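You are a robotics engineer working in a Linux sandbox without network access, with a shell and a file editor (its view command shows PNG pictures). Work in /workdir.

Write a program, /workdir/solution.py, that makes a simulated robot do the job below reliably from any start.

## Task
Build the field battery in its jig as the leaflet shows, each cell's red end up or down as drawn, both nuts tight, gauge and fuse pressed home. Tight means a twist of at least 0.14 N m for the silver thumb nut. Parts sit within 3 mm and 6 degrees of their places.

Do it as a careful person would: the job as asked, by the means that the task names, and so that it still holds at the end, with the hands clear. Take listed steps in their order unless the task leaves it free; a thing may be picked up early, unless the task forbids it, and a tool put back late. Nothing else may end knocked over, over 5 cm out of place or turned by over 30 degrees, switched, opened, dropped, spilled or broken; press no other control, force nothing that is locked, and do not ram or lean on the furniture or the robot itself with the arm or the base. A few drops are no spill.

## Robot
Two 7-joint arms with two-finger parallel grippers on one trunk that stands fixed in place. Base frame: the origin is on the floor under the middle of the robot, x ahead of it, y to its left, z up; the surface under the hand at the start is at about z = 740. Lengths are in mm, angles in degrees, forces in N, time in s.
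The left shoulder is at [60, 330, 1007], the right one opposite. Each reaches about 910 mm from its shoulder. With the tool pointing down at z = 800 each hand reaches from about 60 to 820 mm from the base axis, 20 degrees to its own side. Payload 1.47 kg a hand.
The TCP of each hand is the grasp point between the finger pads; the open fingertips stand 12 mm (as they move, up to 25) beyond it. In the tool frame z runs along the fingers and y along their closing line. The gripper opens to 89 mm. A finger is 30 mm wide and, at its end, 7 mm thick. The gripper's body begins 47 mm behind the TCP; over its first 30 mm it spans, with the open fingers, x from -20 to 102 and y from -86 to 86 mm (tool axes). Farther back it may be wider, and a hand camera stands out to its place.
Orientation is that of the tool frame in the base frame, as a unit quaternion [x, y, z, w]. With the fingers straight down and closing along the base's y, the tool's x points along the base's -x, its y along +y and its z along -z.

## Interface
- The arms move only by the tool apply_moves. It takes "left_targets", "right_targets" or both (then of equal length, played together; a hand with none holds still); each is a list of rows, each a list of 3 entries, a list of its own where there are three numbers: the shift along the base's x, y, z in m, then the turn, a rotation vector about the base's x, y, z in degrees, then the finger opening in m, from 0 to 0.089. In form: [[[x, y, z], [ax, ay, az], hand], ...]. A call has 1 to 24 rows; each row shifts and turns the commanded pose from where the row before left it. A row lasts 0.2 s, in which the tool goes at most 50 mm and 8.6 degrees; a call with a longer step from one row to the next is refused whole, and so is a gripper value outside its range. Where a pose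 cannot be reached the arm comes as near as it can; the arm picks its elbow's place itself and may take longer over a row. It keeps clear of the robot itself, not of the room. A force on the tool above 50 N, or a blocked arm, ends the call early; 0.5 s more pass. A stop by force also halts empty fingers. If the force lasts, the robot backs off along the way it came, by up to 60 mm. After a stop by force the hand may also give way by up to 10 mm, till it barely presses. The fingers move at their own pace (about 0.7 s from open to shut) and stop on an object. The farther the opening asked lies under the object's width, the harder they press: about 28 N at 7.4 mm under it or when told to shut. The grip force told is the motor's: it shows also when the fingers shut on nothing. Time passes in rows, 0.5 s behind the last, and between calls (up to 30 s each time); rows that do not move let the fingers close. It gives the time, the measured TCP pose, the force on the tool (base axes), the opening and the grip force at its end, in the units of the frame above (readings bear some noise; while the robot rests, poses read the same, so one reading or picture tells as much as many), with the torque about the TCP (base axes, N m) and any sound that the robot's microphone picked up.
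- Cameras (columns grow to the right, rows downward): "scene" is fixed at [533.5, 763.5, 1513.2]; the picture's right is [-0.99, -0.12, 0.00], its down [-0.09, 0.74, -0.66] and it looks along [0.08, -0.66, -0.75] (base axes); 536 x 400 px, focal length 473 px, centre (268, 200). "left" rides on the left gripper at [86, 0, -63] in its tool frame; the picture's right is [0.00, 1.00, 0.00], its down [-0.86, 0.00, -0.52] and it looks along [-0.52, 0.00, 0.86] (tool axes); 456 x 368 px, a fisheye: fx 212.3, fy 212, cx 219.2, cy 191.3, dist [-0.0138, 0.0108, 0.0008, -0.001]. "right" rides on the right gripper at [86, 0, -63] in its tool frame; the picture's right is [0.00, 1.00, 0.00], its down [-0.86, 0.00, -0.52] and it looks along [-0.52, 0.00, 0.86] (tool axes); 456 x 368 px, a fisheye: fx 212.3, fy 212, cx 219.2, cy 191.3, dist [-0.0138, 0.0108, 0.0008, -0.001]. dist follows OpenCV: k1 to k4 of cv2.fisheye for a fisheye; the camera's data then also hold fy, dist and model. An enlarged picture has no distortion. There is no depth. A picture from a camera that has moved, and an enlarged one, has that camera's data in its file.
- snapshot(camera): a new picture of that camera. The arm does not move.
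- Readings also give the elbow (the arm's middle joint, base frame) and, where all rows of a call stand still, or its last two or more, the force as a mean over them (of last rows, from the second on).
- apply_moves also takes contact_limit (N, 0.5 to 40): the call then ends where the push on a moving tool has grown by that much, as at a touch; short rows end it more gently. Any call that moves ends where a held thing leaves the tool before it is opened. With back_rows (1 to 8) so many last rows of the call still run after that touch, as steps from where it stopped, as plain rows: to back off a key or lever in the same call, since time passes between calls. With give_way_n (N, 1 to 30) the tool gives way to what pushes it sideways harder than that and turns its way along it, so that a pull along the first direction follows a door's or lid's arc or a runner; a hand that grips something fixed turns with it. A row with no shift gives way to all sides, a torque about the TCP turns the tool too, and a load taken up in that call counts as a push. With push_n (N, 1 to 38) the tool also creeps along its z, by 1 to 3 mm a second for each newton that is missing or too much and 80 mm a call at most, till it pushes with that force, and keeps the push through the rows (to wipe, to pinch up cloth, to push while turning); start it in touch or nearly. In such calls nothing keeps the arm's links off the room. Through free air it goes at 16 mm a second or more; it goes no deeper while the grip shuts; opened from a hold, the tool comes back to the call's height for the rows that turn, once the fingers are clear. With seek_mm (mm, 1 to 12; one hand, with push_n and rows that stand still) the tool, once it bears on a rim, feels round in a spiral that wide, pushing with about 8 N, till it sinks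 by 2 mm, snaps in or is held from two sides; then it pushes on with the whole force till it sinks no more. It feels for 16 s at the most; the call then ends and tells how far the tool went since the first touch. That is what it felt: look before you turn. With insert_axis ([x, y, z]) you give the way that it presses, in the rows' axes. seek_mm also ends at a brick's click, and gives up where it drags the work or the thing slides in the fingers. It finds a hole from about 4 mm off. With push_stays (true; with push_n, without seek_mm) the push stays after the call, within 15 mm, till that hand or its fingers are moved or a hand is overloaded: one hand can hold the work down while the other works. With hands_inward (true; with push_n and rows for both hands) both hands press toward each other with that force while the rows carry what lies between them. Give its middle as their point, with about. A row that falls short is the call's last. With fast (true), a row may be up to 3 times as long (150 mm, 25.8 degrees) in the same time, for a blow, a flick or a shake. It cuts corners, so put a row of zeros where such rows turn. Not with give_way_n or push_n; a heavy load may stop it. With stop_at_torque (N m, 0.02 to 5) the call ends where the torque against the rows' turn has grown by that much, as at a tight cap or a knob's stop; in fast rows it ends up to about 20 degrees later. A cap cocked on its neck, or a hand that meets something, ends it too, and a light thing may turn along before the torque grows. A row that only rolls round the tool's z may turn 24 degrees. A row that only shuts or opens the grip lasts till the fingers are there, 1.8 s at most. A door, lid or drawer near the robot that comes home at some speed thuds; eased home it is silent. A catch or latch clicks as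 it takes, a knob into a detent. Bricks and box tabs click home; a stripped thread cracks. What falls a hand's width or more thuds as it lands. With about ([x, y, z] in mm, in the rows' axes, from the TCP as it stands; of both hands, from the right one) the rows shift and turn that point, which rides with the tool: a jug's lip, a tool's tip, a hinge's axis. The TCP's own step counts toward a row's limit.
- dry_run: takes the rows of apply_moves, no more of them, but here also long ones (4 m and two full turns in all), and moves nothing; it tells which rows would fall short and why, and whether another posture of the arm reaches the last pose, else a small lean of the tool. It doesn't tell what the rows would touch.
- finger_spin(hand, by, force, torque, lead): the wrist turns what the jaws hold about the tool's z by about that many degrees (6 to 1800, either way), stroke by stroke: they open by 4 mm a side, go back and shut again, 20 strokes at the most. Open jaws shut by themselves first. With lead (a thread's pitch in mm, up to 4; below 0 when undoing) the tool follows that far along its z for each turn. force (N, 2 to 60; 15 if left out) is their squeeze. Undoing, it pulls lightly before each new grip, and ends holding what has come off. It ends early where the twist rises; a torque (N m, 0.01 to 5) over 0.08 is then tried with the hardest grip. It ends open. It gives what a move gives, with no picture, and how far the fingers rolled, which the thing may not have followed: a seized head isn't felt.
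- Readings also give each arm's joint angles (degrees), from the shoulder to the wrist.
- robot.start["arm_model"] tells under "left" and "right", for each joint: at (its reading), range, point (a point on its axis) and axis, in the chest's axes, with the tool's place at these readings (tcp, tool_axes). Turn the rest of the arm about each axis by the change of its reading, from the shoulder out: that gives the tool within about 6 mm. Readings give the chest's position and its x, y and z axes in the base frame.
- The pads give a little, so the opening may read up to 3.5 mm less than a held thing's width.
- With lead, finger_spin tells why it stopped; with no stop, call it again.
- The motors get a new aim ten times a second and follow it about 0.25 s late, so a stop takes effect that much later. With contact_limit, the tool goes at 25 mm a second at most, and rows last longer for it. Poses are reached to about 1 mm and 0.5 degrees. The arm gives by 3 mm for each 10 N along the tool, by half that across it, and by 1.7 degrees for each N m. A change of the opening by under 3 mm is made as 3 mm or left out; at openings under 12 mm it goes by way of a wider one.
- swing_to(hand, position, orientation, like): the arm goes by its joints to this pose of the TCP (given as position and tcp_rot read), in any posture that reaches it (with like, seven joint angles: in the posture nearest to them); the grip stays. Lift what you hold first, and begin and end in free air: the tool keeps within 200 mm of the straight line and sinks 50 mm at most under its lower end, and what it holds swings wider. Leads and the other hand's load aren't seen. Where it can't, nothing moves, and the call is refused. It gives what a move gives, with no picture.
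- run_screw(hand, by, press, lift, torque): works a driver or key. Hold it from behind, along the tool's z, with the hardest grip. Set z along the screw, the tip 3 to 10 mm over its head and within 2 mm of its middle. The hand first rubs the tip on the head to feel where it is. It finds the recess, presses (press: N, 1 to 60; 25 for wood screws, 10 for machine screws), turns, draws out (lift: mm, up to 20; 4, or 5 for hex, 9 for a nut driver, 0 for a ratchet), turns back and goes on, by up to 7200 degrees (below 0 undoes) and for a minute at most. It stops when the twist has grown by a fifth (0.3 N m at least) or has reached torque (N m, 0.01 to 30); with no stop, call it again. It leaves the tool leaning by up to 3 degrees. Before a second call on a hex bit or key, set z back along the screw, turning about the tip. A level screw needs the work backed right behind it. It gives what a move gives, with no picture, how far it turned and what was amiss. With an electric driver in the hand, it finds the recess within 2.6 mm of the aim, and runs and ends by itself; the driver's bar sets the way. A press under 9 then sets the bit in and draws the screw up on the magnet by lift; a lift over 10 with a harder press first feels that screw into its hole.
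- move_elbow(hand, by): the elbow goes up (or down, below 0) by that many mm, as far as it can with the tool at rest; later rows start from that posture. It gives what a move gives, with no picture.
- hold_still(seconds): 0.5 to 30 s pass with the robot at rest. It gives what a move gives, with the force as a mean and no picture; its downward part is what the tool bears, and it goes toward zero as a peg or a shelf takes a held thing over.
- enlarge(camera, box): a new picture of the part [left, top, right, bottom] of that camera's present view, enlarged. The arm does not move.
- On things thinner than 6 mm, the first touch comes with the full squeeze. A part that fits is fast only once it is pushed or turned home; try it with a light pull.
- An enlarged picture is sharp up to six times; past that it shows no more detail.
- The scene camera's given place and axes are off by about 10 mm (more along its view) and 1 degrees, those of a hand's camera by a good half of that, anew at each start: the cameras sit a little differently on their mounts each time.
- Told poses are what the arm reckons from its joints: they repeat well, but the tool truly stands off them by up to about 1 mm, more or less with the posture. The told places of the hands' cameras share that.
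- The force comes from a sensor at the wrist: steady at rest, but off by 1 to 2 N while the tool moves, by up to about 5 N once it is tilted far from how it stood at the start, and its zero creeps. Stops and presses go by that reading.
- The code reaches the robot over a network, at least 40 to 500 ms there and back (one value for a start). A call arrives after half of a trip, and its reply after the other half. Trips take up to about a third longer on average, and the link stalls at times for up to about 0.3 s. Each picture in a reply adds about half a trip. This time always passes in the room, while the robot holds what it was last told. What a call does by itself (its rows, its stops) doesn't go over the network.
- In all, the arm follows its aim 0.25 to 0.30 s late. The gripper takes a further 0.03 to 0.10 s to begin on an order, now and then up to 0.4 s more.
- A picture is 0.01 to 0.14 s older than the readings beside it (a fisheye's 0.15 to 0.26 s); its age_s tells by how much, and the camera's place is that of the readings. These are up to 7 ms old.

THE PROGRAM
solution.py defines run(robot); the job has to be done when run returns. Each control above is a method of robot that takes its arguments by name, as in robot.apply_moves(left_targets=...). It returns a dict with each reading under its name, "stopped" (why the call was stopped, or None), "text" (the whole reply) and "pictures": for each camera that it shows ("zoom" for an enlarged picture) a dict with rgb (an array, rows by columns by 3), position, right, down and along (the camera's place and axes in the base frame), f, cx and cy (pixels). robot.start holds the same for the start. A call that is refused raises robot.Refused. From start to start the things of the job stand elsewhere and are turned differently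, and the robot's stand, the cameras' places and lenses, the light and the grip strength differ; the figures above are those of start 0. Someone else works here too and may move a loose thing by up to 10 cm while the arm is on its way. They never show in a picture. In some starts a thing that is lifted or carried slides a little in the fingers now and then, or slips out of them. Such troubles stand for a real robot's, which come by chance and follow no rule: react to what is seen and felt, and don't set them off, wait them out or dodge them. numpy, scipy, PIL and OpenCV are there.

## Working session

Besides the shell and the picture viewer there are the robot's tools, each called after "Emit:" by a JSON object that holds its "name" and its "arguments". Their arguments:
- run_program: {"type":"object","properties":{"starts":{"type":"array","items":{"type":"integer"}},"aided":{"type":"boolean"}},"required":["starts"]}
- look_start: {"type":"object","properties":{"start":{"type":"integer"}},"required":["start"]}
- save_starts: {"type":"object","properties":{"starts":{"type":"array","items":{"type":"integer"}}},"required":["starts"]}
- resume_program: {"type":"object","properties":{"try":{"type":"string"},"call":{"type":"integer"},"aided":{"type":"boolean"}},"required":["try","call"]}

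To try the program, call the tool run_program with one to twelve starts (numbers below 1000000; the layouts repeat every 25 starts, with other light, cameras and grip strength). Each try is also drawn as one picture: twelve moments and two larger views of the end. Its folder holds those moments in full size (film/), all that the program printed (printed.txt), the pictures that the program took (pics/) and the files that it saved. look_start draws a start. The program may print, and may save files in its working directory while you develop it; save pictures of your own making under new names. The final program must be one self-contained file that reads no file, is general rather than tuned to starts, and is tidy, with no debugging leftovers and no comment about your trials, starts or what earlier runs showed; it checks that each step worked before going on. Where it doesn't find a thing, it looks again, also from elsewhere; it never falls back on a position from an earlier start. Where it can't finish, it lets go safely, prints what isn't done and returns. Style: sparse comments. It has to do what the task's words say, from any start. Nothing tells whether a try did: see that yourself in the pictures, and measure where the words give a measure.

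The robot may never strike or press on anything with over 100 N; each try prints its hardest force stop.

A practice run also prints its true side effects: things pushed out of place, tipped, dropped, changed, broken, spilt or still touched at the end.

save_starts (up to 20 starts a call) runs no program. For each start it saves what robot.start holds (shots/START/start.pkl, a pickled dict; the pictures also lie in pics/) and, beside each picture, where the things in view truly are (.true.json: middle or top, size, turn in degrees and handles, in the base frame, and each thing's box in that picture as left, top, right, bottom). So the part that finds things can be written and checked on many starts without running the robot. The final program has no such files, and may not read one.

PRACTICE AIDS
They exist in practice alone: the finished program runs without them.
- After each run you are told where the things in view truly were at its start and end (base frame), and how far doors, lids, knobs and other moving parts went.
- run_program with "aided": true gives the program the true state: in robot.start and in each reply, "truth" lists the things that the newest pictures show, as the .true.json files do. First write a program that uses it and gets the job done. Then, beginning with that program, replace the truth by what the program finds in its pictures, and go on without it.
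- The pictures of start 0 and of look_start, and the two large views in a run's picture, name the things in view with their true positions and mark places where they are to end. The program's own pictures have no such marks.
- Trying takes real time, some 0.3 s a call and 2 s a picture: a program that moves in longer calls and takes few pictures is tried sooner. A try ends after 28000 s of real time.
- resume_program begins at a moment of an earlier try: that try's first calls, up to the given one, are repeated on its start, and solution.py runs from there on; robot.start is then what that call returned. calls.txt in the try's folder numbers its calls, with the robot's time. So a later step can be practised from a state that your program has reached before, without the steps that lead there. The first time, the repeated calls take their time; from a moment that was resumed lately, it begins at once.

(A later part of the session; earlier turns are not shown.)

```bash
cd /workdir && cat src/e_find.py src/f_plan.py
```

```text
# ---------------------------------------------------------------- finding things

BENCH = ((-490, 350), (-300, 240))


def settle(views, thing, slack, reaches=(6, 4, 3, 2, 2), covers=(), axes=UPRIGHT):
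    """Fit the thing's pose to the edges in the views; `slack` is how far it may be off along and about `axes`."""
    start, pivot = thing.pose, Pose(thing.middle, axes)
    x, free = np.zeros(6), np.flatnonzero(slack)

    def placed(x):
        return pivot.nudged(x * slack) @ pivot.inv @ start

    for reach in reaches:
        matches, weights = [], []
        for view in views:
            P, uv, normal = visible_edges(view, thing, covers)
            if len(P):
                offset, weight = match_edges(view, uv, normal, reach)
                matches.append((view, P, uv + normal * offset[:, None], normal))
                weights.append(weight)
        if not matches:
            break

        def misfit(x):
            return np.concatenate([((v.project(placed(x) @ P) - uv) * n).sum(1) for v, P, uv, n in matches])

        e, step = misfit(x), np.zeros(len(free))
        J = np.array([(misfit(x + 1e-3 * np.eye(6)[i]) - e) / 1e-3 for i in free]).T
        for _ in range(6):
            w = 0.3 * np.concatenate(weights) / (1 + ((e + J @ step) / (0.3 * reach)) ** 2)
            step = -np.linalg.solve(J.T @ (J * w[:, None]) + np.eye(len(free)), J.T @ (w * e) + x[free])
        x[free] += step
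        thing.pose = placed(x)
    return thing


def agreement(views, thing, covers=(), within=1.0):
    """The share of the thing's visible edges that the pictures show."""
    hits = [[0.0] * 5]
    for view in views:
        P, uv, normal = visible_edges(view, thing, covers)
        if len(P):
            offset, weight = match_edges(view, uv, normal, 3)
            hits.append((abs(offset) < within) * np.clip(2.5 * weight, 0, 1))
    return float(np.mean(np.concatenate(hits)))


def markings(views, thing, covers=()):
    """How well the thing's coloured marks show where they should."""
    shown = []
    for view in views:
        for point, colour in thing.kind.marks:
            p = thing.pose @ [point]
            uv = view.project(p)
            if view.inside(uv)[0] and view.unhidden(p, [thing, *covers])[0]:
                shown.append(view.sample(view.colours[colour], uv)[0])
    return float(np.mean(shown)) if shown else 0.5


def grid(x, y, z, cell):
    return np.stack(np.meshgrid(np.arange(*x, cell), np.arange(*y, cell), [z], indexing="ij"), -1)[:, :, 0]


def outline(lx, ly, yaw, cell, rounded=False):
    """A small map of the distance outside a rectangle or circle, and of the side (0 to 3) each point is on."""
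    s = np.arange(-(n := int(np.hypot(lx, ly) / 2 / cell + 20 / cell)), n + 1) * cell
    p = np.stack(np.meshgrid(s, s, indexing="ij"), -1) @ rot([0, 0, yaw])[:2, :2]
    dx, dy = abs(p[..., 0]) - lx / 2, abs(p[..., 1]) - ly / 2
    side = np.where(dx > dy, p[..., 0] > 0, 2 + (p[..., 1] > 0))
    return np.linalg.norm(p, axis=-1) - lx / 2 if rounded else np.maximum(dx, dy), side


def mean_over(image, mask):
    return cv2.filter2D(image, -1, mask.astype(np.float32) / mask.sum(), borderType=cv2.BORDER_CONSTANT)


def spot_jig(view, near=(600, 0), half=520, cell=3.0, yaws=range(-180, 0, 3)):
    """The wooden ring round a dark middle, with a score."""
    places = grid(*((c - half - 130, c + half + 130) for c in near[:2]), TABLE + 7, cell)
    uv = view.project(places)
    rgb = view.sample(view.rgb, uv).astype(np.float32) * view.inside(uv)[..., None]
    warm = np.log((rgb[..., 0] + 15) / (rgb[..., 2] + 15)).clip(-0.3, 0.8)
    found = []
    for yaw in yaws:
        d, side = outline(212, 72, yaw, cell)
        ring = np.minimum(*(mean_over(warm, (abs(d) < 4) & (side == i)) for i in (2, 3)))
        score = ring - np.maximum(mean_over(warm, d < -9), mean_over(warm, abs(d - 14) < 4))
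        k = np.unravel_index(score.argmax(), score.shape)
        found.append((float(score[k]), flat(*places[k][:2], TABLE, yaw)))
    return max(found, key=lambda f: f[0])


def take_grey(view, jig):
    """Set the view's white balance from the bare table in it."""
    uv = view.project(jig @ grid((-480, 310), (-280, 120), 0, 5.0)).reshape(-1, 2)
    rgb = view.sample(view.rgb, uv[view.inside(uv)]).astype(float) + 1
    plain = (rgb.max(1) < 1.45 * rgb.min(1)) & (rgb.min(1) > 35)
    if plain.sum() > 20:
        view.grey = np.median(rgb[plain], axis=0)
    return view


def spot_leaflet(views, jig):
    """The pale sheet that leans behind the jig."""
    x, y = np.meshgrid(np.arange(-260, 261, 10), np.arange(70, 280, 5))
    places = np.stack([x, y, 0 * x], -1).reshape(-1, 1, 3)
    along = np.linspace(-200, 200, 14)
    inner = [[a, 0, 6] for a in along] + [[a, 0, h] for a in (-204, 204) for h in (20, 50, 80)]
    outer = [[a, -8, 0] for a in along] + [[a, 0, h] for a in (-222, 222) for h in (20, 50, 80)]
    found = []
    for yaw in range(-40, 41, 2):
        R, score = rot([0, 0, yaw]) @ rot([-30, 0, 0]), 0
        for view in views:
            a, b = (view.project(jig @ (places + np.array(p) @ R.T)) for p in (inner, outer))
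            step = view.sample(view.colours["bright"], a) - view.sample(view.colours["bright"], b)
            score = score + (step * view.inside(a) * view.inside(b)).mean(1)
        found.append((score.max(), jig @ Pose(places[score.argmax(), 0], R)))
    return Thing(LEAFLET, max(found, key=lambda f: f[0])[1])


def colour_plan(views, colour, places, heights, covers):
    """How much of the colour shows over each place; tall things count most where seen from the side."""
    total, count = 0, 1e-6
    for view in views:
        free = view.uncovered(covers)
        for h in heights:
            p = places + Z * h
            uv, ray = view.project(p), p - view.pose.p
            weight = view.inside(uv) * view.sample(free, uv) * (ray @ view.pose.R[:, 2] > 20)
            distance = np.linalg.norm(ray, axis=-1)
            if len(heights) > 1:
                weight = weight * (view.f[0] / distance) ** 2 * np.clip(np.hypot(*ray.T[:2]).T / distance - 0.25, 0.01, 0.3)
            else:
                weight = weight * (view.f[0] * ray[..., 2] / distance ** 2) ** 4
            total, count = total + weight * view.sample(view.colours[colour], uv), count + weight
    return np.where(count > 2e-6, total / count, 0.35 * (colour == "black")).astype(np.float32)


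def height_under(point, things):
    """How far the rack or the tray raises what stands at this point."""
    under = [t for t in things if t.kind in (RACK, TRAY) and np.all(abs(t.pose.inv @ point)[:2] < t.kind.size[:2] / 2)]
    return max([t.kind.size[2] for t in under], default=0.0)


def candidates(views, kind, rest, region, covers, taken, most, cell=2.0):
    """Poses in which the kind's colour fills the outline of its coloured patch, with scores."""
    frame, xs, ys = region
    places = frame @ grid(xs, ys, 0, cell)
    lx, ly, lz = abs(rest) @ kind.patch[1]
    level = (kind.resting(rest, 0, 0, 0, 0) @ kind.patch[0])[2]
    rounded = kind.turns > 2 and abs(rest[2, 2]) > 0.5
    plan = colour_plan(views, kind.colour, places, np.linspace(6, lz - 4, 6) if lz > 40 else [level + 0.3 * lz],
                       [c for c in covers if c.kind not in (RACK, TRAY)])
    yaws, scores = [0] if rounded else np.arange(0, 180, 4 if lx > 100 else 10), []
    for yaw in yaws:
        d, side = outline(lx, ly, yaw, cell, rounded)
        round_it = np.sort([mean_over(plan, (abs(d - 6) < 2.5) & (side == i)) for i in range(4)], 0)
        scores.append(mean_over(plan, d < -1) - (round_it[2] + round_it[3]) / 2)
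    score, turn = np.max(scores, 0), np.argmax(scores, 0)
    found = []
    while len(found) < most and score.max() > 0.04:
        k = np.unravel_index(score.argmax(), score.shape)
        pose = kind.resting(rest, 0, 0, frame.yaw + yaws[turn[k]], frame.p[2])
        pose = pose.shifted((places[k] - pose @ kind.patch[0]) * [1, 1, 0] + Z * height_under(places[k], covers))
        if not any(overlap(Thing(kind, pose), other) for other in taken):
            found.append((float(score[k]), pose))
        score[np.linalg.norm(places - places[k], axis=-1) < min(20, 0.5 * min(lx, ly) + 7)] = 0
    return found


def edge_strength(view, points, across):
    """The mean contrast across the edge points of each of several poses."""
    uv = view.project(points)
    change = view.sample(view.tone, uv + across) - view.sample(view.tone, uv - across)
    return np.sqrt(np.minimum(np.linalg.norm(change, axis=-1), 0.5)).mean(1)


def sweep(view, thing, turns, span, covers=(), axes=UPRIGHT):
    """Turn the thing about the last of the axes and shift it along the others, to where its edges are strongest."""
    pivot, start, best = Pose(thing.pose @ thing.kind.patch[0], axes), thing.pose, (-1, thing.pose)
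    pixel = norm(view.pose.p - pivot.p) / view.f[0]
    step = max(1.5 * pixel, span / 7)
    shifts = grid((-span, span + 0.01), (-span, span + 0.01), 0, step).reshape(-1, 1, 3) @ axes.T
    for turn in turns:
        thing.pose = pivot.nudged([0, 0, 0, 0, 0, turn]) @ pivot.inv @ start
        P, _, normal = visible_edges(view, thing, covers)
        if len(P) > 5:
            some = slice(None, None, len(P) // 150 + 1)
            strength = edge_strength(view, thing.pose @ P[some] + shifts, normal[some] * step / pixel)
            if strength.max() > best[0]:
                best = (strength.max(), thing.pose.shifted(shifts[strength.argmax(), 0]))
    thing.pose = best[1]
    return thing


def anneal(views, tints, thing, covers):
    """Shift and tip the thing at random, ever less, to where its colour (`tints`) and its edges show best."""
    kind, dice = thing.kind, np.random.default_rng(0)
    spread = np.repeat([6, min(20, 1400 / kind.size.max())], 3)
    for scale in 0.78 ** np.arange(10):
        pivot, moves = thing.pose @ kind.patch[0], dice.normal(size=(500, 6)) * spread * scale * (np.arange(500) > 0)[:, None]
        turns, score = rot(moves[:, 3:]).transpose(0, 2, 1), 0

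        def moved(points):
            return pivot + moves[:, None, :3] + (thing.pose @ points - pivot) @ turns

        for view in views:
            P, _, normal = visible_edges(view, thing, covers)
            some = slice(None, None, len(P) // 80 + 1)
            score = score + view.sample(tints[view], view.project(moved(kind.core))).mean(1)
            if len(P) > 5:
                score = score + 1.5 * edge_strength(view, moved(P[some]), normal[some] * (1 + 5 * scale))
        best = moves[score.argmax()]
        thing.pose = Pose(pivot + best[:3], rot(best[3:])) @ Pose(-pivot) @ thing.pose
    return thing


def as_seen(view, thing):
    """A copy of the thing's kind whose edges are those that the view shows of it."""
    P, uv, normal = visible_edges(view, thing)
    offset, weight = match_edges(view, uv, normal, 6)
    axes = view.pose.R[:, :2].T @ thing.pose.R
    pixel = (view.pose.inv @ thing.pose @ P)[:, 2] / view.f[0]
    points, tangents = P + (normal * (offset * pixel)[:, None]) @ axes, np.c_[normal[:, 1], -normal[:, 0]] @ axes
    kind = copy(thing.kind)
    kind.shape = Shape().add(points[weight > 0.4], tangents[weight > 0.4])
    return kind


class Load:
    """A part in the fingers; `hold` is the tool's pose in the part's axes."""

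    def __init__(self, arm, thing, view):
        self.arm, self.kind, self.width = arm, thing.kind, arm.width
        self.hold, self.look = thing.pose.inv @ arm.pose, as_seen(view, thing)
        self.down, self.last_held = -arm.pose.R[2], thing.middle

    def check(self, view):
        """Follow the part if it has slid between the pads; true if the picture shows how it is held."""
        tcp = self.arm.pose
        held, axes = tcp @ self.hold.inv, tcp.R @ ON_SIDE

        def merit(part):
            moved = norm(part.middle - held @ self.kind.middle) + norm(rotvec(part.pose.R @ held.R.T)) / 3
            return agreement([view], part, (), 1.5) - 0.01 * min(moved, 8)

        def best_of(poses):
            fits = [settle([view], Thing(self.look, pose), (1, 1, 0.1, 0.1, 0.1, 1.5), (6, 4, 3, 2), (), axes) for pose in poses]
            return max(fits, key=merit)

        def slid(part, drops, turns):
            ways = [-Z] + [tcp.R @ self.down] * int(between(tcp.R @ self.down, -Z) > 10)
            pivots = [tcp.nudged([0, 0, 0, 0, turn, 0]) @ tcp.inv for turn in turns]
            return [part.pose.shifted(way * drop) for way in ways for drop in drops] + [pivot @ part.pose for pivot in pivots]

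        best = before = Thing(self.look, held)
        for drops, turns in ((np.arange(-3, 9, 0.75), range(-12, 13, 2)), (np.arange(-9, 30, 0.75), range(-30, 31, 2))):
            if merit(best) < 0.85:
                best = max(best, best_of(slid(before, drops, turns)), key=merit)
        log(f"m{merit(before):.2f}")
        if merit(best) > merit(before) + 0.1:
            log("SLID", round(merit(best), 2), (tcp.R.T @ (best.middle - held @ self.kind.middle)).round(1), rotvec(tcp.R.T @ best.pose.R @ self.hold.R).round())
            self.hold = best.pose.inv @ tcp
        return merit(best) > 0.5

    def confirm(self, view):
        if not self.check(view):
            raise Trouble(f"the {self.kind.name} has shifted in the fingers")


def seeing(views, point, most=3):
    """The sharpest views of this point, one from each standpoint."""
    good = []
    for v in sorted(views, key=lambda v: norm(v.pose.p - point) / v.f[0]):
        fresh = all(norm(v.pose.p - other.pose.p) > 20 for other in good)
        if fresh and v.inside(v.project(point), 15) and (v.pose.inv @ point)[2] > 20 and v.unhidden(point[None])[0]:
            good.append(v)
    return good[:most]


def headings(view, kind, rest, pose, covers):
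    """A rough pose turned to fit the view, either way round where that matters."""
    rounded = kind.turns > 2 and abs(rest[2, 2]) > 0.5
    turns = [0] if rounded else np.arange(-30, 31, 1.5) if kind in (LID, BLACK) else np.arange(-10, 11, 2.5)
    return [sweep(view, Thing(kind, pose), np.add(turns, half), 7 if kind in (CELL, BLACK) else 4, covers)
            for half in ((0, 180) if kind.turns == 1 or abs(rest[2, 2]) < 0.5 else (0,))]


def find(views, kind, region, covers, most=1, taken=(), falls=()):
    """Up to `most` things of this kind that stand on the bench, the surest first."""
    found = []
    for rest in kind.rests + falls:
        for score, pose in candidates(views, kind, rest, region, covers, taken, 2 * most + (8 if kind is BLACK else 3)):
            shown = seeing(views, pose @ kind.middle)
            for thing in headings(shown[0], kind, rest, pose, covers) if shown else ():
                settle(shown[:1], thing, (5, 5, 0.3 if kind.size[0] > 100 else 1.5, 0, 0, 5), (4, 3, 2), covers)
                fit, marks = agreement(shown[:1], thing, covers, 1.3), markings(shown[:2], thing, covers)
                found.append((fit + min(score, 1.5 * fit) + 0.5 * marks, thing, shown))
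    things = []
    for sure, thing, shown in sorted(found, key=lambda f: -f[0]):
        if sure > 1.25 and len(things) < most and not any(overlap(thing, other) for other in [*things, *taken]):
            log(f"{kind.name[:3]}{sure:.2f}")
            level = TABLE + height_under(thing.middle, covers) + thing.extent[2] / 2
            sight = shown[0].pose.p - thing.middle
            thing.pose = thing.pose.shifted(sight / sight[2] * (level - thing.middle[2]))
            things.append(thing)
    return things


def unrolled(thing):
    """The pose without the turn that does not show on a round part."""
    kind, axis = thing.kind, thing.pose.R[:, 2]
    if kind.turns <= 2:
        return thing.pose
    R = rot([0, 0, azimuth(axis)]) @ rot([0, between(axis, Z), 0])
    return Pose(thing.middle - R @ kind.middle, R)


def credit(views, thing, covers):
    """How well the views bear the thing out, though each may show it a little aside."""
    shown, fits = seeing(views, thing.middle), []
    sunk = np.any([other.holds(thing.pose @ thing.kind.core) for other in covers], 0).mean()
    if len(shown) < 2 or thing.bottom < TABLE - 6 or sunk > 0.12:
        return 0.0
    for view in shown:
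        seen = settle([view], Thing(thing.kind, thing.pose), (0.5, 0.5, 0, 0, 0, 0), (5, 3, 2), covers, view.pose.R)
        fits.append(agreement([view], seen, covers, 1.3) + 0.5 * markings([view], seen, covers))
    return float(np.mean(fits))


def find_astray(views, kind, region, things):
    """A part that may have fallen anyhow, also on other things; None if the views do not show it."""
    frame, xs, ys = region
    alike = [t for t in things if t.kind in (kind, LEAFLET)]
    tints = {view: view.colours[kind.colour] * view.uncovered(alike) for view in views}
    guesses = [(score, rest, pose) for lift in range(0, 109, 12) for rest in kind.rests + kind.falls
               for score, pose in candidates(views, kind, rest, (frame.shifted(Z * lift), xs, ys), alike, (), 3)]
    cloud = np.concatenate([thing.cloud for thing in things])
    standing = find(views, kind, region, things, 2, [t for t in things if t.kind in (kind, JIG)], kind.falls)
    found = [(credit(views, thing, things) + 0.1, thing) for thing in standing]
    for _, rest, pose in sorted(guesses, key=lambda guess: -guess[0])[:14]:
        shown = seeing(views, pose @ kind.middle)
        for guess in headings(shown[0], kind, rest, pose, things) if len(shown) > 1 else ():
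            for start in (guess, anneal(shown, tints, Thing(kind, guess.pose), things)):
                thing = Thing(kind, unrolled(settle(shown, start, (4, 4, 4, 4, 4, 4), (10, 7, 5, 3, 2), things)), True)
                found.append((credit(views, thing, things) - 0.2 * (thing.gap(cloud) > 6), thing))
    sure, thing = max(found, key=lambda f: f[0], default=(0, None))
    log("astray", np.round(sorted((f[0] for f in found), reverse=True)[:3], 2), thing and (thing.propped, (frame.inv @ thing.middle).round().tolist()))
    return thing if sure > 1.0 else None


def other_way_round(view, thing, covers):
    """The thing with its ends exchanged or upside down, if the view shows it so; else None."""
    def merit(t):
        return agreement([view], t, covers, 1.5) + markings([view], t, covers)

    kind, pivot = thing.kind, Pose(thing.kind.middle if thing.kind.sides else thing.kind.patch[0])
    turns = [OVERTURNED] + [rot([0, 0, 180]), rot([0, 180, 0])] * (kind.turns == 1)
    others = [sweep(view, Thing(kind, thing.pose @ Pose(pivot.p, turn) @ pivot.inv), [0], 4, covers) for turn in turns]
    turned = max((settle([view], other, (2, 2, 0, 0, 0, 2), (4, 3, 2), covers) for other in others), key=merit)
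    log(f"r{merit(thing) - merit(turned):.2f}")
    return turned if merit(turned) > merit(thing) + 0.1 else None


def overlap(a, b):
    """Whether the middle of either lies over the other."""
    def over(a, b):
        p = b.pose.inv @ np.r_[a.middle[:2], b.middle[2]] - b.kind.middle
        return np.all(abs(p) < b.kind.size / 2 + 4)

    return over(a, b) or over(b, a)

# ---------------------------------------------------------------- planning grasps

TRAVEL = TABLE + 128
PAD = grid((-15.5, 16), (0, 1), 0, 1.0) + np.arange(-30, 0.1)[:, None] * Z
TILTS = (-30, -20, -10, -5, 0, 5, 10, 15, 20, 30, 40, 45, 50, 60, 70)
NEVER = float("inf")


def hand(pose, opening):
    return Thing(hand_kind(round(opening)), pose)


def stands_round(thing):
    return thing.kind.turns > 2 and abs(thing.pose.R[2, 2]) > 0.7


class Grasp:
    """`hold` is the tool's pose in the part's axes."""

    def __init__(self, hold, width, cost):
        self.hold, self.width, self.cost = hold, width, cost


def grasps(thing):
    """Ways to pinch the thing as it lies, with the tool leaning about the fingers' closing line."""
    kind, pose, found = thing.kind, thing.levelled, []
    up = int(abs(pose.R[2]).argmax())
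    height, level = kind.size[up], [i for i in range(3) if i != up]
    depths = {min(height - 1.0, d) for d in (28, 21, 15, 11, 8)}
    offsets = (0, -9, 9, -12, 12, -15, 15, -18, 18) if up != 2 else (0,)
    for i, j in [level] if stands_round(thing) else [level, level[::-1]]:
        width = kind.size[i]
        bulge = height / 2 + 1 if kind.turns > 2 and j == 2 else 0
        for side in () if width > 66 else (90,) if stands_round(thing) else (90, -90):
            yaw = azimuth(pose.R[:, i]) + side
            ahead = rot([0, 0, yaw]) @ X
            for tilt in TILTS:
                R = tool([0, 0, 0], yaw, tilt).R
                pad = (PAD.reshape(-1, 3) + Z * tip_depth(width)) @ R.T
                low = pad[:, 2].min()
                for depth in depths:
                    along = pad[pad[:, 2] < low + depth - bulge] @ ahead
                    for offset in offsets if len(along) else ():
                        touch = along[abs(along - along.mean() + offset) < kind.size[j] / 2]
                        if len(touch) > 24:
                            p = thing.middle + ahead * (offset - along.mean()) + Z * (height / 2 - depth - low)
                            cost = 0.04 * abs(tilt) + 0.03 * abs(offset) + 25 / np.sqrt(len(touch)) + 0.5 * (tilt < 0)
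                            found.append(Grasp(pose.inv @ Pose(p, R), width, cost))
    return found


def raised(pose, part=None):
    """The pose straight above at which the hand, and the part it holds, clear the whole bench."""
    bottom = min(hand(pose, 20).bottom, NEVER if part is None else part.bottom)
    return pose.shifted(Z * max(25.0, TRAVEL - bottom))


class Station:
    """A place where a part is picked up or put down, and what stands round it."""

    def __init__(self, thing, others, likenesses, spare):
        self.thing, self.spare = thing, spare
        self.poses = [thing.pose @ turn for turn in likenesses]
        cloud = np.concatenate([other.cloud for other in others])
        self.cloud = cloud[np.linalg.norm(cloud - thing.middle, axis=1) < 380]
        self.bottom = thing.bottom

    def strain(self, arm, pose):
        if pose.R[2, 2] > 0.02 or arm.stretch(pose) > REACH or (pose @ CAMERA.p)[2] < self.thing.middle[2] + 40:
            return NEVER
        if is_level(pose) and pose.p[2] < TABLE + 100:
            return NEVER
        top = pose.shifted(Z * (TRAVEL - self.bottom))
        stretch, twist = max(arm.stretch(pose), arm.stretch(top)), arm.attitude(pose)[1]
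        if stretch > REACH or arm.stretch(pose) < 260 or abs(twist) > 155:
            return NEVER
        return 0.05 * max(0.0, stretch - 600) + (twist / 100) ** 2

    def crowding(self, pose, width):
        """What the nearness of other things costs, and the opening that goes with it."""
        floor = hand(pose, width).bottom - TABLE
        best = (NEVER, width)
        for spare, cost in zip(self.spare, (0, 0.7, 1.4)) if floor > 0.3 else ():
            opening = min(OPEN, width + 2 * spare)
            gap = hand(pose, width).gap(self.cloud, 10)
            for lift in (0, 20, 45):
                gap = min(gap, hand(pose.shifted(Z * lift), opening).gap(self.cloud, 10)) if gap > 0.4 else 0
            if gap > 0.4:
                best = min(best, (cost + 5 / gap - 0.5, opening))
            if gap > 6:
                break
        return best

    def admits_arm(self, arm, pose):
        """Whether the arm gets to the pose with its wrist clear of the bench."""
        posture = arm.posture(pose)
        if posture is None:
            return False
        wrist = arm.wrist(posture)
        return wrist[2] > TABLE + 95 and np.linalg.norm(self.cloud - wrist, axis=1).min(initial=NEVER) > 75

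    def options(self, arm, grasp):
        options = [(self.strain(arm, pose @ grasp.hold), k) for k, pose in enumerate(self.poses)]
        return sorted(option for option in options if option[0] < NEVER)

    def best(self, arm, grasp, options, limit):
        """The cheapest Stop for this grasp, if one costs less than the limit."""
        best = None
        for strain, k in options:
            if strain >= limit:
                break
            pose = self.poses[k] @ grasp.hold
            cost, opening = self.crowding(pose, grasp.width)
            if strain + cost < limit and self.admits_arm(arm, pose):
                best, limit = Stop(self.poses[k], opening, strain + cost), strain + cost
        return best


class Stop:
    """The part's pose at a station, in the turn that suits the hand, and how far the fingers open there."""

    def __init__(self, part, opening, cost):
        self.part, self.opening, self.cost = part, opening, cost


class Plan:
    def __init__(self, arm, grasp, stops):
        self.arm, self.grasp, self.stops = arm, grasp, stops
        self.cost = grasp.cost + sum(stop.cost for stop in stops)


def cheapest(arms, holds, stations, limit=30.0):
    """The best arm and grasp that serve all the stations."""
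    ranked = []
    for arm in arms:
        for grasp in holds:
            options = []
            for station in stations:
                if all(options):
                    options.append(station.options(arm, grasp))
            if all(options):
                ranked.append((grasp.cost + sum(o[0][0] for o in options), arm, grasp, options))
    best = None
    for least, arm, grasp, options in sorted(ranked, key=lambda r: r[0]):
        if least >= limit:
            break
        stops, slack = [], limit - least
        for station, choice in zip(stations, options):
            stop = station.best(arm, grasp, choice, slack + choice[0][0])
            if stop is None:
                break
            stops.append(stop)
            slack -= stop.cost - choice[0][0]
        else:
            best = Plan(arm, grasp, stops)
            limit = best.cost
    return best


def pick_station(thing, others):
    return Station(thing, others, thing.kind.likenesses() if stands_round(thing) else [Pose()], (8, 5, 3))


def place_station(thing, others):
    return Station(thing, others, thing.kind.likenesses(), (4, 2.2))


def meeting(giver, hold_a, taker, hold_b, point):
    """A pose of a cell in mid-air, and the taker's hold on it, that both hands reach without touching."""
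    def ranked(arm, poses):
        costs = [(0.02 * norm(arm.attitude(p)[0]) + (arm.attitude(p)[1] / 90) ** 2 + 0.05 * max(0, arm.stretch(p) - 590), k)
                 for k, p in enumerate(poses) if arm.within_reach(p) and arm.stretch(p) > 300 and p.R[2, 2] < 0.2]
        return sorted(costs)[:6]

    found, turns = [], CELL.likenesses()
    toward_giver = np.sign((hold_a.p - CELL.middle)[2])
    for swing in (-30, -15, 0, 15, 30):
        for pitch in (-20, 0, 20):
            R = rot([0, 0, giver.sign * toward_giver * 90 + swing]) @ rot([0, 90 + pitch, 0])
            poses = [Pose(point - R @ CELL.middle, R) @ turn for turn in turns]
            for cost_a, a in ranked(giver, [p @ hold_a for p in poses]):
                for cost_b, b in ranked(taker, [p @ hold_b for p in poses]):
                    found.append((cost_a + cost_b, poses[a], poses[b]))
    for _, a, b in sorted(found, key=lambda f: f[0])[:200]:
        giving, taking = hand(a @ hold_a, 34), hand(b @ hold_b, 34)
        if taking.gap(giving.cloud) > 7 and all(arm.posture(h.pose) is not None for arm, h in ((giver, giving), (taker, taking))):
            return a, b
    return None


def poking(arms, point, obstacle):
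    """The arm and the pose with the least lean in which the shut fingers bear on the point from above."""
    for tilt in range(0, 61, 5):
        found, tip = [], [-14.5 * (tilt > 0), 0, tip_depth(0)]
        for arm in arms:
            R = tool(point, azimuth(point - arm.shoulder), tilt).R
            pose = Pose(point - R @ tip, R)
            if 280 < arm.stretch(pose) and max(arm.stretch(pose), arm.stretch(raised(pose))) < REACH - 15:
                if hand(pose, 0).gap(obstacle) > 8 and arm.posture(pose) is not None:
                    found.append((arm, pose))
        if found:
            return min(found, key=lambda f: f[0].stretch(f[1]))
    raise Trouble("no hand can press there")
```

```bash
cd /workdir && cat src/g_bench.py
```

```text
# ---------------------------------------------------------------- knowing the bench

SPOTS = ((0, -180), (220, -160), (220, 80), (-210, -170), (-380, -110), (-290, 90))


def facing(arm, eye, target, roll):
    """A tool pose whose camera looks at the target from `eye`, or from as near to it as the arm gets."""
    for _ in range(40):
        d = unit(target - eye)
        R = rot(unit(np.cross(-Z, d)) * between(-Z, d)) @ tool(eye, azimuth(eye - arm.shoulder) + roll, 20).R
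        pose = Pose(eye - R @ CAMERA.p, R)
        if 280 < arm.stretch(pose) < REACH - 25:
            break
        eye = eye + 15 * unit((eye - arm.shoulder) * [1, 1, 0]) * np.sign(400 - arm.stretch(pose))
    return pose


def square(frame, x, y, half_x, half_y, heights=(0,)):
    return frame @ [[x + i * half_x, y + j * half_y, z] for i in (-1, 1) for j in (-1, 1) for z in heights]


def calibrate(arm):
    """Learn where the camera truly sits from its view of the open fingers; true if they show clearly."""
    kind, tcp, slack = fingers_kind(arm.width), arm.pose, (8, 8, 8, 1, 1, 1)
    views = [arm.zoom(tcp @ points) for points in (kind.cloud, *kind.shape.solids)]
    for view in views:
        view.fingers = []
    camera = views[0].pose
    rough = [sweep(views[0], Thing(kind, tcp.shifted(depth * camera.R[:, 2])), [0], 18, (), camera.R) for depth in range(-26, 27, 2)]
    fingers = max(rough, key=lambda f: agreement(views[:1], settle(views[:1], f, slack, (6, 4, 3, 2), (), tcp.R)))
    settle(views, fingers, slack, axes=tcp.R)
    log("cal", round(agreement(views, fingers), 2), CAMERA.inv @ fingers.pose.inv @ camera)
    if agreement(views, fingers) < 0.82:
        return False
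    arm.camera = fingers.pose.inv @ camera
    return True


def parking_place(arm):
    return tool([260, arm.sign * 630, 1120], arm.sign * 50)


class Bench:
    """Where everything stands, and the ways of the two arms between it."""

    def __init__(self, robot):
        self.link = Link(robot)
        self.arms = [Arm(self.link, "right"), Arm(self.link, "left")]
        self.frame = self.jig = self.leaflet = None
        self.fixed, self.loose, self.built = [], [], []
        self.asides = cycle((0, 50, -50))

    def other(self, arm):
        return self.arms[arm is self.arms[0]]

    def handiest(self, point):
        return min(self.arms, key=lambda arm: abs(norm((point - arm.shoulder)[:2]) - 500))

    def things(self, but=None):
        return [t for t in self.fixed + self.built + self.loose if t is not but]

    def clear(self, arm, path, margin):
        """Whether the hand and its load keep away from the leaflet and the other hand along the path."""
        other = self.other(arm)
        cloud = np.concatenate([t.cloud for t in (self.leaflet, hand(other.pose, other.width)) if t])
        moving = [hand(pose, arm.width) for pose in path] + [arm.carried(pose) for pose in path if arm.load]
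        return all(thing.gap(cloud) >= margin for thing in moving)

    def headroom(self, arm, pose):
        lowest = min(t.bottom for t in [hand(pose, 20)] + ([arm.carried(pose)] if arm.load else []))
        return lowest - max([TRAVEL] + [t.top + 15 for t in self.loose if t.propped])

    def above(self, arm, pose, headroom=0.0):
        return pose.shifted(Z * max(0.0, headroom - self.headroom(arm, pose)))

    def drawn_back(self, arm, pose, by):
        return pose.shifted(by * (0.4 * Z - unit(self.frame.R[:, 1] + unit((pose.p - arm.shoulder) * [1, 1, 0]))))

    def rise(self, arm):
        top = self.above(arm, arm.pose)
        if not arm.at(top, 1):
            arm.move(top, step=20)

    def glide_over(self, arm, goal):
        """Go by rows, round the leaflet and the other hand."""
        for first, last in ((0, 0), (70, 0), (0, 70), (70, 70), (140, 140), (210, 210), (-70, -70)):
            stops = [arm.pose, self.drawn_back(arm, arm.pose, first), self.drawn_back(arm, goal, last), goal]
            legs = [arm.glide(a, b) for a, b, wanted in zip(stops, stops[1:], (first, True, last)) if wanted]
            path = [self.above(arm, pose) for leg in legs for pose in leg]
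            if all(map(arm.within_reach, path[:-1])) and self.clear(arm, path[:-1], 8):
                return arm.move(*path, goal, rest=2)

    def swing_over(self, arm, goal):
        """Go by the joints, well above the bench, which also brings the elbow up."""
        def aloft(pose):
            poses = [self.drawn_back(arm, self.above(arm, pose, 60), by) for by in (0, 70, 150)]
            return [p for p in poses if 260 < arm.stretch(p) < REACH - 10]

        for start in aloft(arm.pose):
            if not arm.at(start):
                arm.move(start)
            for end in aloft(goal):
                posture = arm.posture(end)
                way = [] if posture is None else arm.swing_way(posture)
                if way and min(self.headroom(arm, pose) for pose in way) > 10 and self.clear(arm, way, 24):
                    try:
                        arm.swing(end, posture)
                    except Refusal:
                        log("REFUSED")
                        continue
                    return arm.move(goal, rest=2)
        log("NOSWING")

    def travel(self, arm, goal, alone=True):
        """Go over the bench to a pose in free air."""
        if alone:
            self.park(self.other(arm))
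        self.rise(arm)
        awkward = any(norm(p.p - parking_place(arm).p) < 10 or is_level(p) for p in (arm.pose, goal)) or abs(arm.joints[2]) > 60
        for way in (self.swing_over, self.glide_over) if awkward and not arm.at(goal, 20) else (self.glide_over, self.swing_over):
            way(arm, goal)
            if arm.at(goal) and arm.wrist(arm.joints)[2] > goal.p[2] - 15:
                return
        raise Trouble(f"the {arm.side} hand does not get to its place")

    def park(self, arm):
        if not arm.at(parking_place(arm), 10):
            self.travel(arm, parking_place(arm), False)

    def hover(self, arm, x, y, z, tilt):
        pose = tool([x, arm.sign * y, z], 0, tilt)
        with suppress(Refusal):
            arm.swing(pose, arm.posture(pose))
        arm.play(arm.still(4))

    def calibrate_cameras(self):
        for arm in self.arms:
            for x, y in ((560, 200), (560, 420), (620, 150)):
                self.hover(arm, x, y, 1010, 35)
                if calibrate(arm):
                    break
            else:
                raise Trouble(f"the {arm.side} camera does not show its fingers clearly")

    def look_from(self, arm, eye, target, roll=0.0):
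        """Turn the camera on the target, as far as the arm gets there."""
        pose = facing(arm, self.frame @ eye, self.frame @ target, roll)
        if arm.posture(pose) is not None:
            with suppress(Trouble):
                self.travel(arm, pose)

    def find_jig(self):
        """Set the bench's frame on the jig; returns close views of it and wide ones round it."""
        for x, y in ((420, 300), (480, 150), (330, 480)):
            for arm in self.arms:
                self.hover(arm, x, y, 1080, 31)
            score, rough = max((spot_jig(arm.snapshot()) for arm in self.arms), key=lambda f: f[0])
            log("jig", round(score, 2))
            if score < 0.18:
                continue
            self.frame, arm, views, wide = rough, self.handiest(rough.p), [], []
            for aside in (130, 0, -130):
                self.look_from(arm, (aside, -110, 270), (0, 0, 0))
                views.append(arm.zoom(square(rough, 0, 0, 120, 50, (0, 60))))
                wide += [arm.snapshot()] if aside else []
            jig = Thing(JIG, spot_jig(views[1], rough.p, 60, 1.5, rough.yaw + np.arange(-8, 9))[1])
            self.frame = settle(views, jig, (5, 5, 0, 0, 0, 2), (8, 6, 4, 3, 3, 3)).pose
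            log(round(agreement(views, jig, (), 2), 2), self.frame)
            if agreement(views, jig, (), 2) > 0.55:
                return [take_grey(view, self.frame) for view in views], [take_grey(view, self.frame) for view in wide]
        raise Trouble("no jig is to be seen")

    def bench_views(self, spots, aside=0.0):
        """Pictures of spots on the bench, each from above and aslant."""
        views = []
        for arm in sorted(self.arms, key=lambda arm: arm.at(parking_place(arm), 10)):
            for x, y in (spot for spot in spots if self.handiest(self.frame @ [*spot, 0]) is arm):
                side = np.copysign(1, x)
                for dx, dy, z, roll in ((aside, -70, 340, 0), (aside - 190 * side, -130 - abs(aside), 300, 70 * side)):
                    self.look_from(arm, (x + dx, y + dy, z), (x, y, 0), roll)
                    views.append(take_grey(arm.zoom(square(self.frame, x, y, 150, 125), 0), self.frame))
        return views

    def survey(self):
        self.calibrate_cameras()
        views, wide = self.find_jig()
        self.jig = max((Thing(JIG, self.frame @ turn) for turn in JIG.likenesses()), key=lambda jig: markings(views, jig))
        self.leaflet = spot_leaflet(wide, self.frame)
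        self.fixed = [self.jig, self.leaflet]
        views += self.bench_views(SPOTS)
        for kind in (RACK, TRAY):
            self.fixed += find(views, kind, (self.frame, *BENCH), self.fixed, 1, [self.jig])
        self.take_stock(views)
        self.search()

    def missing(self, kind):
        return COUNTS[kind] - sum(t.kind is kind for t in self.loose + self.built)

    def take_stock(self, views):
        """Look in the views for all the parts that are not accounted for."""
        for kind in filter(self.missing, COUNTS):
            self.loose += find(views, kind, (self.frame, *BENCH), self.fixed + self.built, self.missing(kind),
                               [self.jig] + self.loose)

    def look_round(self, kind, place):
        """Look for a missing part round this place, also on top of other things."""
        if self.missing(kind):
            x, y, _ = self.frame.inv @ place
            half = 125 + kind.size.max() / 2
            region = (self.frame, (x - half, x + half), (y - half, y + half))
            thing = find_astray(self.bench_views([(x, y)], next(self.asides)), kind, region, self.things())
            if thing:
                thing.vouched = True
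                self.loose.append(thing)

    def search(self):
        """Go over the whole bench again, from other places, while any part is missing."""
        for aside in (60, -60):
            if any(map(self.missing, COUNTS)):
                log("\nsearch")
                views = self.bench_views(SPOTS, aside)
                if aside < 0:
                    self.loose = [thing for thing in self.loose if thing.propped]
                self.take_stock(views)
            for kind in COUNTS:
                for thing in self.fixed:
                    if thing.kind is not LEAFLET:
                        self.look_round(kind, thing.middle)
```

```bash
cd /workdir && cat src/h_hand.py
```

```text
# ---------------------------------------------------------------- handling parts

def total(route):
    return sum(plan.cost for plan in route)


class Handling(Bench):
    def route(self, thing, goal, others):
        """One plan that takes the thing to the goal, or two that meet in mid-air; None if there is neither."""
        pick, place = pick_station(thing, others), place_station(goal, others)
        routes = [[cheapest(self.arms, grasps(thing), [pick, place])]]
        if thing.kind is CELL and thing.pose.R[2, 2] * goal.pose.R[2, 2] < -0.5:
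            routes = [[cheapest([arm], grasps(thing), [pick]), cheapest([self.other(arm)], grasps(goal), [place])]
                      for arm in self.arms]
        return min((route for route in routes if all(route)), key=total, default=None)

    def choose(self, goal):
        """The loose part that gets to the goal most easily, and its route; None if none gets there at one go."""
        for likeness in (1, 0, -1):
            routes = [(thing, self.route(thing, goal, self.things(but=thing))) for thing in self.loose
                      if thing.kind is goal.kind and round(thing.pose.R[2, 2] * goal.pose.R[2, 2]) == likeness]
            if any(route for _, route in routes):
                return min((r for r in routes if r[1]), key=lambda r: total(r[1]))
        return None

    def free_places(self, kind, others, most):
        """Poses in which a part can rest on bare table, the handiest places first."""
        cloud = np.concatenate([other.cloud for other in others])
        cloud = cloud[cloud[:, 2] < TABLE + 80, :2]
        spots = (self.frame @ grid((-400, 261), (-240, 61), 0, 20.0)).reshape(-1, 3)
        room = np.array([np.linalg.norm(cloud - spot[:2], axis=1).min() for spot in spots]) - norm(kind.size[:2]) / 2
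        cost = np.linalg.norm(spots - [540, 0, TABLE], axis=1) + 8 * np.maximum(0, 45 - room)
        cost[room < 8] = NEVER
        for _ in range(most):
            if cost.min() < NEVER:
                spot = spots[cost.argmin()]
                cost[np.linalg.norm(spots - spot, axis=1) < 70] = NEVER
                yield [kind.resting(rest, *spot[:2], yaw) for rest in kind.rests for yaw in range(0, 360, 45)]

    def shift(self, thing, goal=None, later=()):
        """Lay a loose part on free table, with a route to the goal and clear of what comes later; false if there is no way."""
        others = self.things(but=thing)
        pick, holds, found = pick_station(thing, others), grasps(thing), []
        for poses in self.free_places(thing.kind, others, 6):
            for staged in (Thing(thing.kind, pose) for pose in poses):
                plan = cheapest(self.arms, holds, [pick, pick_station(staged, [*others, *later])])
                onward = plan and (self.route(staged, goal, others) if goal else [plan])
                if onward:
                    found.append([plan, *onward])
            if found:
                plan = min(found, key=total)[0]
                self.pick(plan, thing)
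                self.put_down(plan.arm, plan.stops[1])
                return True
        return False

    def sight(self, arm, thing, span, least=0.45):
        """Measure a thing again from where the hand now is; returns the picture, or None if it is not there."""
        view, covers = take_grey(arm.zoom(thing.cloud, 6 + 2 * span), self.frame), self.things(but=thing)
        turns = [0] if stands_round(thing) else np.linspace(-span, span, 9)
        seen = sweep(view, Thing(thing.kind, thing.pose), turns, span, covers)
        settle([view], seen, (5, 5, 1, 2, 2, 5) if thing.propped else (5, 5, 0, 0, 0, 5), (6, 4, 3, 2), covers)
        log(f"s{agreement([view], seen, covers, 2):.2f}")
        if agreement([view], seen, covers, 2) < least:
            return None
        thing.pose = seen.pose
        return view

    def recognise(self, arm, thing):
        """Make sure from above that a loose part lies as it is thought to."""
        self.loose.remove(thing)
        view = self.sight(arm, thing, 7, 0.75 if thing.kind is CELL and not thing.vouched else 0.45)
        if not view:
            raise Astray(thing, "is not as it was")
        turned = thing.kind in (CELL, GAUGE, FUSE) and not thing.propped and other_way_round(view, thing, self.things())
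        if turned:
            self.loose.append(turned)
            raise Trouble(f"the {thing.kind.name} lies the other way round")

    def pick(self, plan, thing):
        arm, grasp, stop = plan.arm, plan.grasp, plan.stops[0]
        thing.pose, arm.opening = stop.part, stop.opening
        pose = thing.pose @ grasp.hold
        log("\npick", thing.kind.name, arm.side, round(plan.cost, 1), "tilt", round(between(pose.R[:, 2], -Z)))
        self.travel(arm, self.above(arm, raised(pose)))
        self.recognise(arm, thing)
        clearance = thing.top + 8 - hand(pose, stop.opening).bottom
        for upper, lower, span in ((clearance + 15, clearance, 2.5), (clearance, 3, 2), (3, 2, 0)):
            pose = thing.pose @ grasp.hold
            arm.move(pose.shifted(Z * upper), pose.shifted(Z * lower), rest=2, contact_limit=6)
            if not arm.at(pose.shifted(Z * lower)):
                raise Astray(thing, "cannot be reached")
            if span and not self.sight(arm, thing, span):
                raise Astray(thing, "does not show between the fingers")
        if arm.move(pose, step=1, contact_limit=3)["stopped"]:
            arm.move(arm.aim.shifted(Z * 1.2))
        view = arm.close_on(grasp.width) and self.sight(arm, thing, 4 if thing.propped else 2)
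        if not view:
            arm.grip(stop.opening)
            raise Astray(thing, "was missed by the fingers")
        arm.load = Load(arm, thing, view)
        arm.move(arm.aim.shifted(Z * 20), step=10)
        self.rise(arm)

    def lower(self, arm, pose, beyond=5):
        """Let the held part down until it bears; returns how far that is above the tool's `pose`."""
        if arm.pose.p[2] - pose.p[2] > 4:
            arm.move(arm.aim.shifted(Z * (pose.p[2] + 3 - arm.pose.p[2])), step=2.5, contact_limit=5)
        if arm.pose.p[2] - pose.p[2] < 4.5:
            arm.move(arm.aim.shifted(Z * (pose.p[2] - beyond - arm.pose.p[2])), step=1, contact_limit=3)
        log("end", round(arm.pose.p[2] - pose.p[2], 1))
        return arm.pose.p[2] - pose.p[2]

    def put_down(self, arm, stop):
        log("put down")
        self.travel(arm, self.above(arm, stop.part @ arm.load.hold))
        arm.load.check(arm.zoom(arm.carried().cloud))
        arm.move((stop.part @ arm.load.hold).shifted(Z * 35), step=20)
        self.lower(arm, stop.part @ arm.load.hold, 20)
        self.loose.append(Thing(arm.load.kind, stop.part))
        arm.let_go(stop.opening)
        self.rise(arm)

    def lay_aside(self, arm):
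        """Lay whatever the hand holds on a free part of the table."""
        kind, others = arm.load.kind, self.things()
        for poses in self.free_places(kind, others, 12):
            stations = [pick_station(Thing(kind, pose.shifted(Z * lift) @ turn), others)
                        for pose in poses for turn in kind.likenesses()[:2] for lift in (0, 6)]
            plans = [cheapest([arm], [Grasp(arm.load.hold, arm.width + 1, 0)], [station]) for station in stations]
            if any(plans):
                return self.put_down(arm, min(filter(None, plans), key=lambda plan: plan.cost).stops[0])
        raise Trouble(f"there is no place to lay the {kind.name} down")

    def empty(self, arm):
        """Lay the hand's load aside or, failing that, set it down right below."""
        if arm.load:
            with suppress(Trouble):
                self.lay_aside(arm)
        if arm.load:
            arm.move(arm.pose.shifted(Z * (TABLE - 3 - arm.carried().bottom)), step=4, contact_limit=3)
            arm.let_go(arm.width + 12)
            self.rise(arm)

    def hand_over(self, giver, taker, grasp):
        """Pass a cell from one hand to the other, which takes it by its other end."""
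        points = sorted((self.frame @ [x, -110, 250] for x in range(-150, 251, 50)), key=lambda p: abs(p[1]))
        found = next(filter(None, (meeting(giver, giver.load.hold, taker, grasp.hold, p) for p in points[:4])), None)
        if not found:
            raise Trouble("the hands cannot meet")
        given, taken = found
        self.travel(giver, given @ giver.load.hold)
        giver.load.confirm(giver.zoom(giver.carried().cloud))
        away = unit(given.R[:, 2] * (grasp.hold.p - CELL.middle)[2])
        cell = Thing(CELL, giver.carried().pose @ given.inv @ taken)
        taker.opening = 34
        self.travel(taker, (cell.pose @ grasp.hold).shifted(110 * away), False)

        def measure(span):
            view, covers = taker.zoom(cell.cloud, 6 + 2 * span), [hand(giver.pose, giver.width + 1)]
            sweep(view, cell, [0], span, covers, view.pose.R)
            settle([view], cell, (2, 2, 0.5, 1, 1, 0), (8, 6, 4, 3, 2), covers, cell.pose.R)
            log(f"h{agreement([view], cell, covers, 2):.2f}")
            return view, agreement([view], cell, covers, 2)

        try:
            for distance, span in ((35, 6), (0, 2)):
                taker.move((cell.pose @ grasp.hold).shifted(distance * away), rest=2, contact_limit=6)
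                giver.check_grip()
                if measure(span)[1] < 0.65:
                    raise Trouble("the cell does not show to the other hand")
            taker.move(cell.pose @ grasp.hold)
            if not taker.close_on(grasp.width):
                raise Trouble("the other hand missed the cell")
        except Trouble:
            taker.grip(34)
            taker.move(taker.pose.shifted(110 * away), step=20)
            raise
        giver.let_go(34)
        giver.play(giver.still(2), loaded=True)
        taker.load = Load(taker, cell, measure(3)[0])
        giver.move(giver.pose.shifted(-110 * away), step=20)
        self.park(giver)
```

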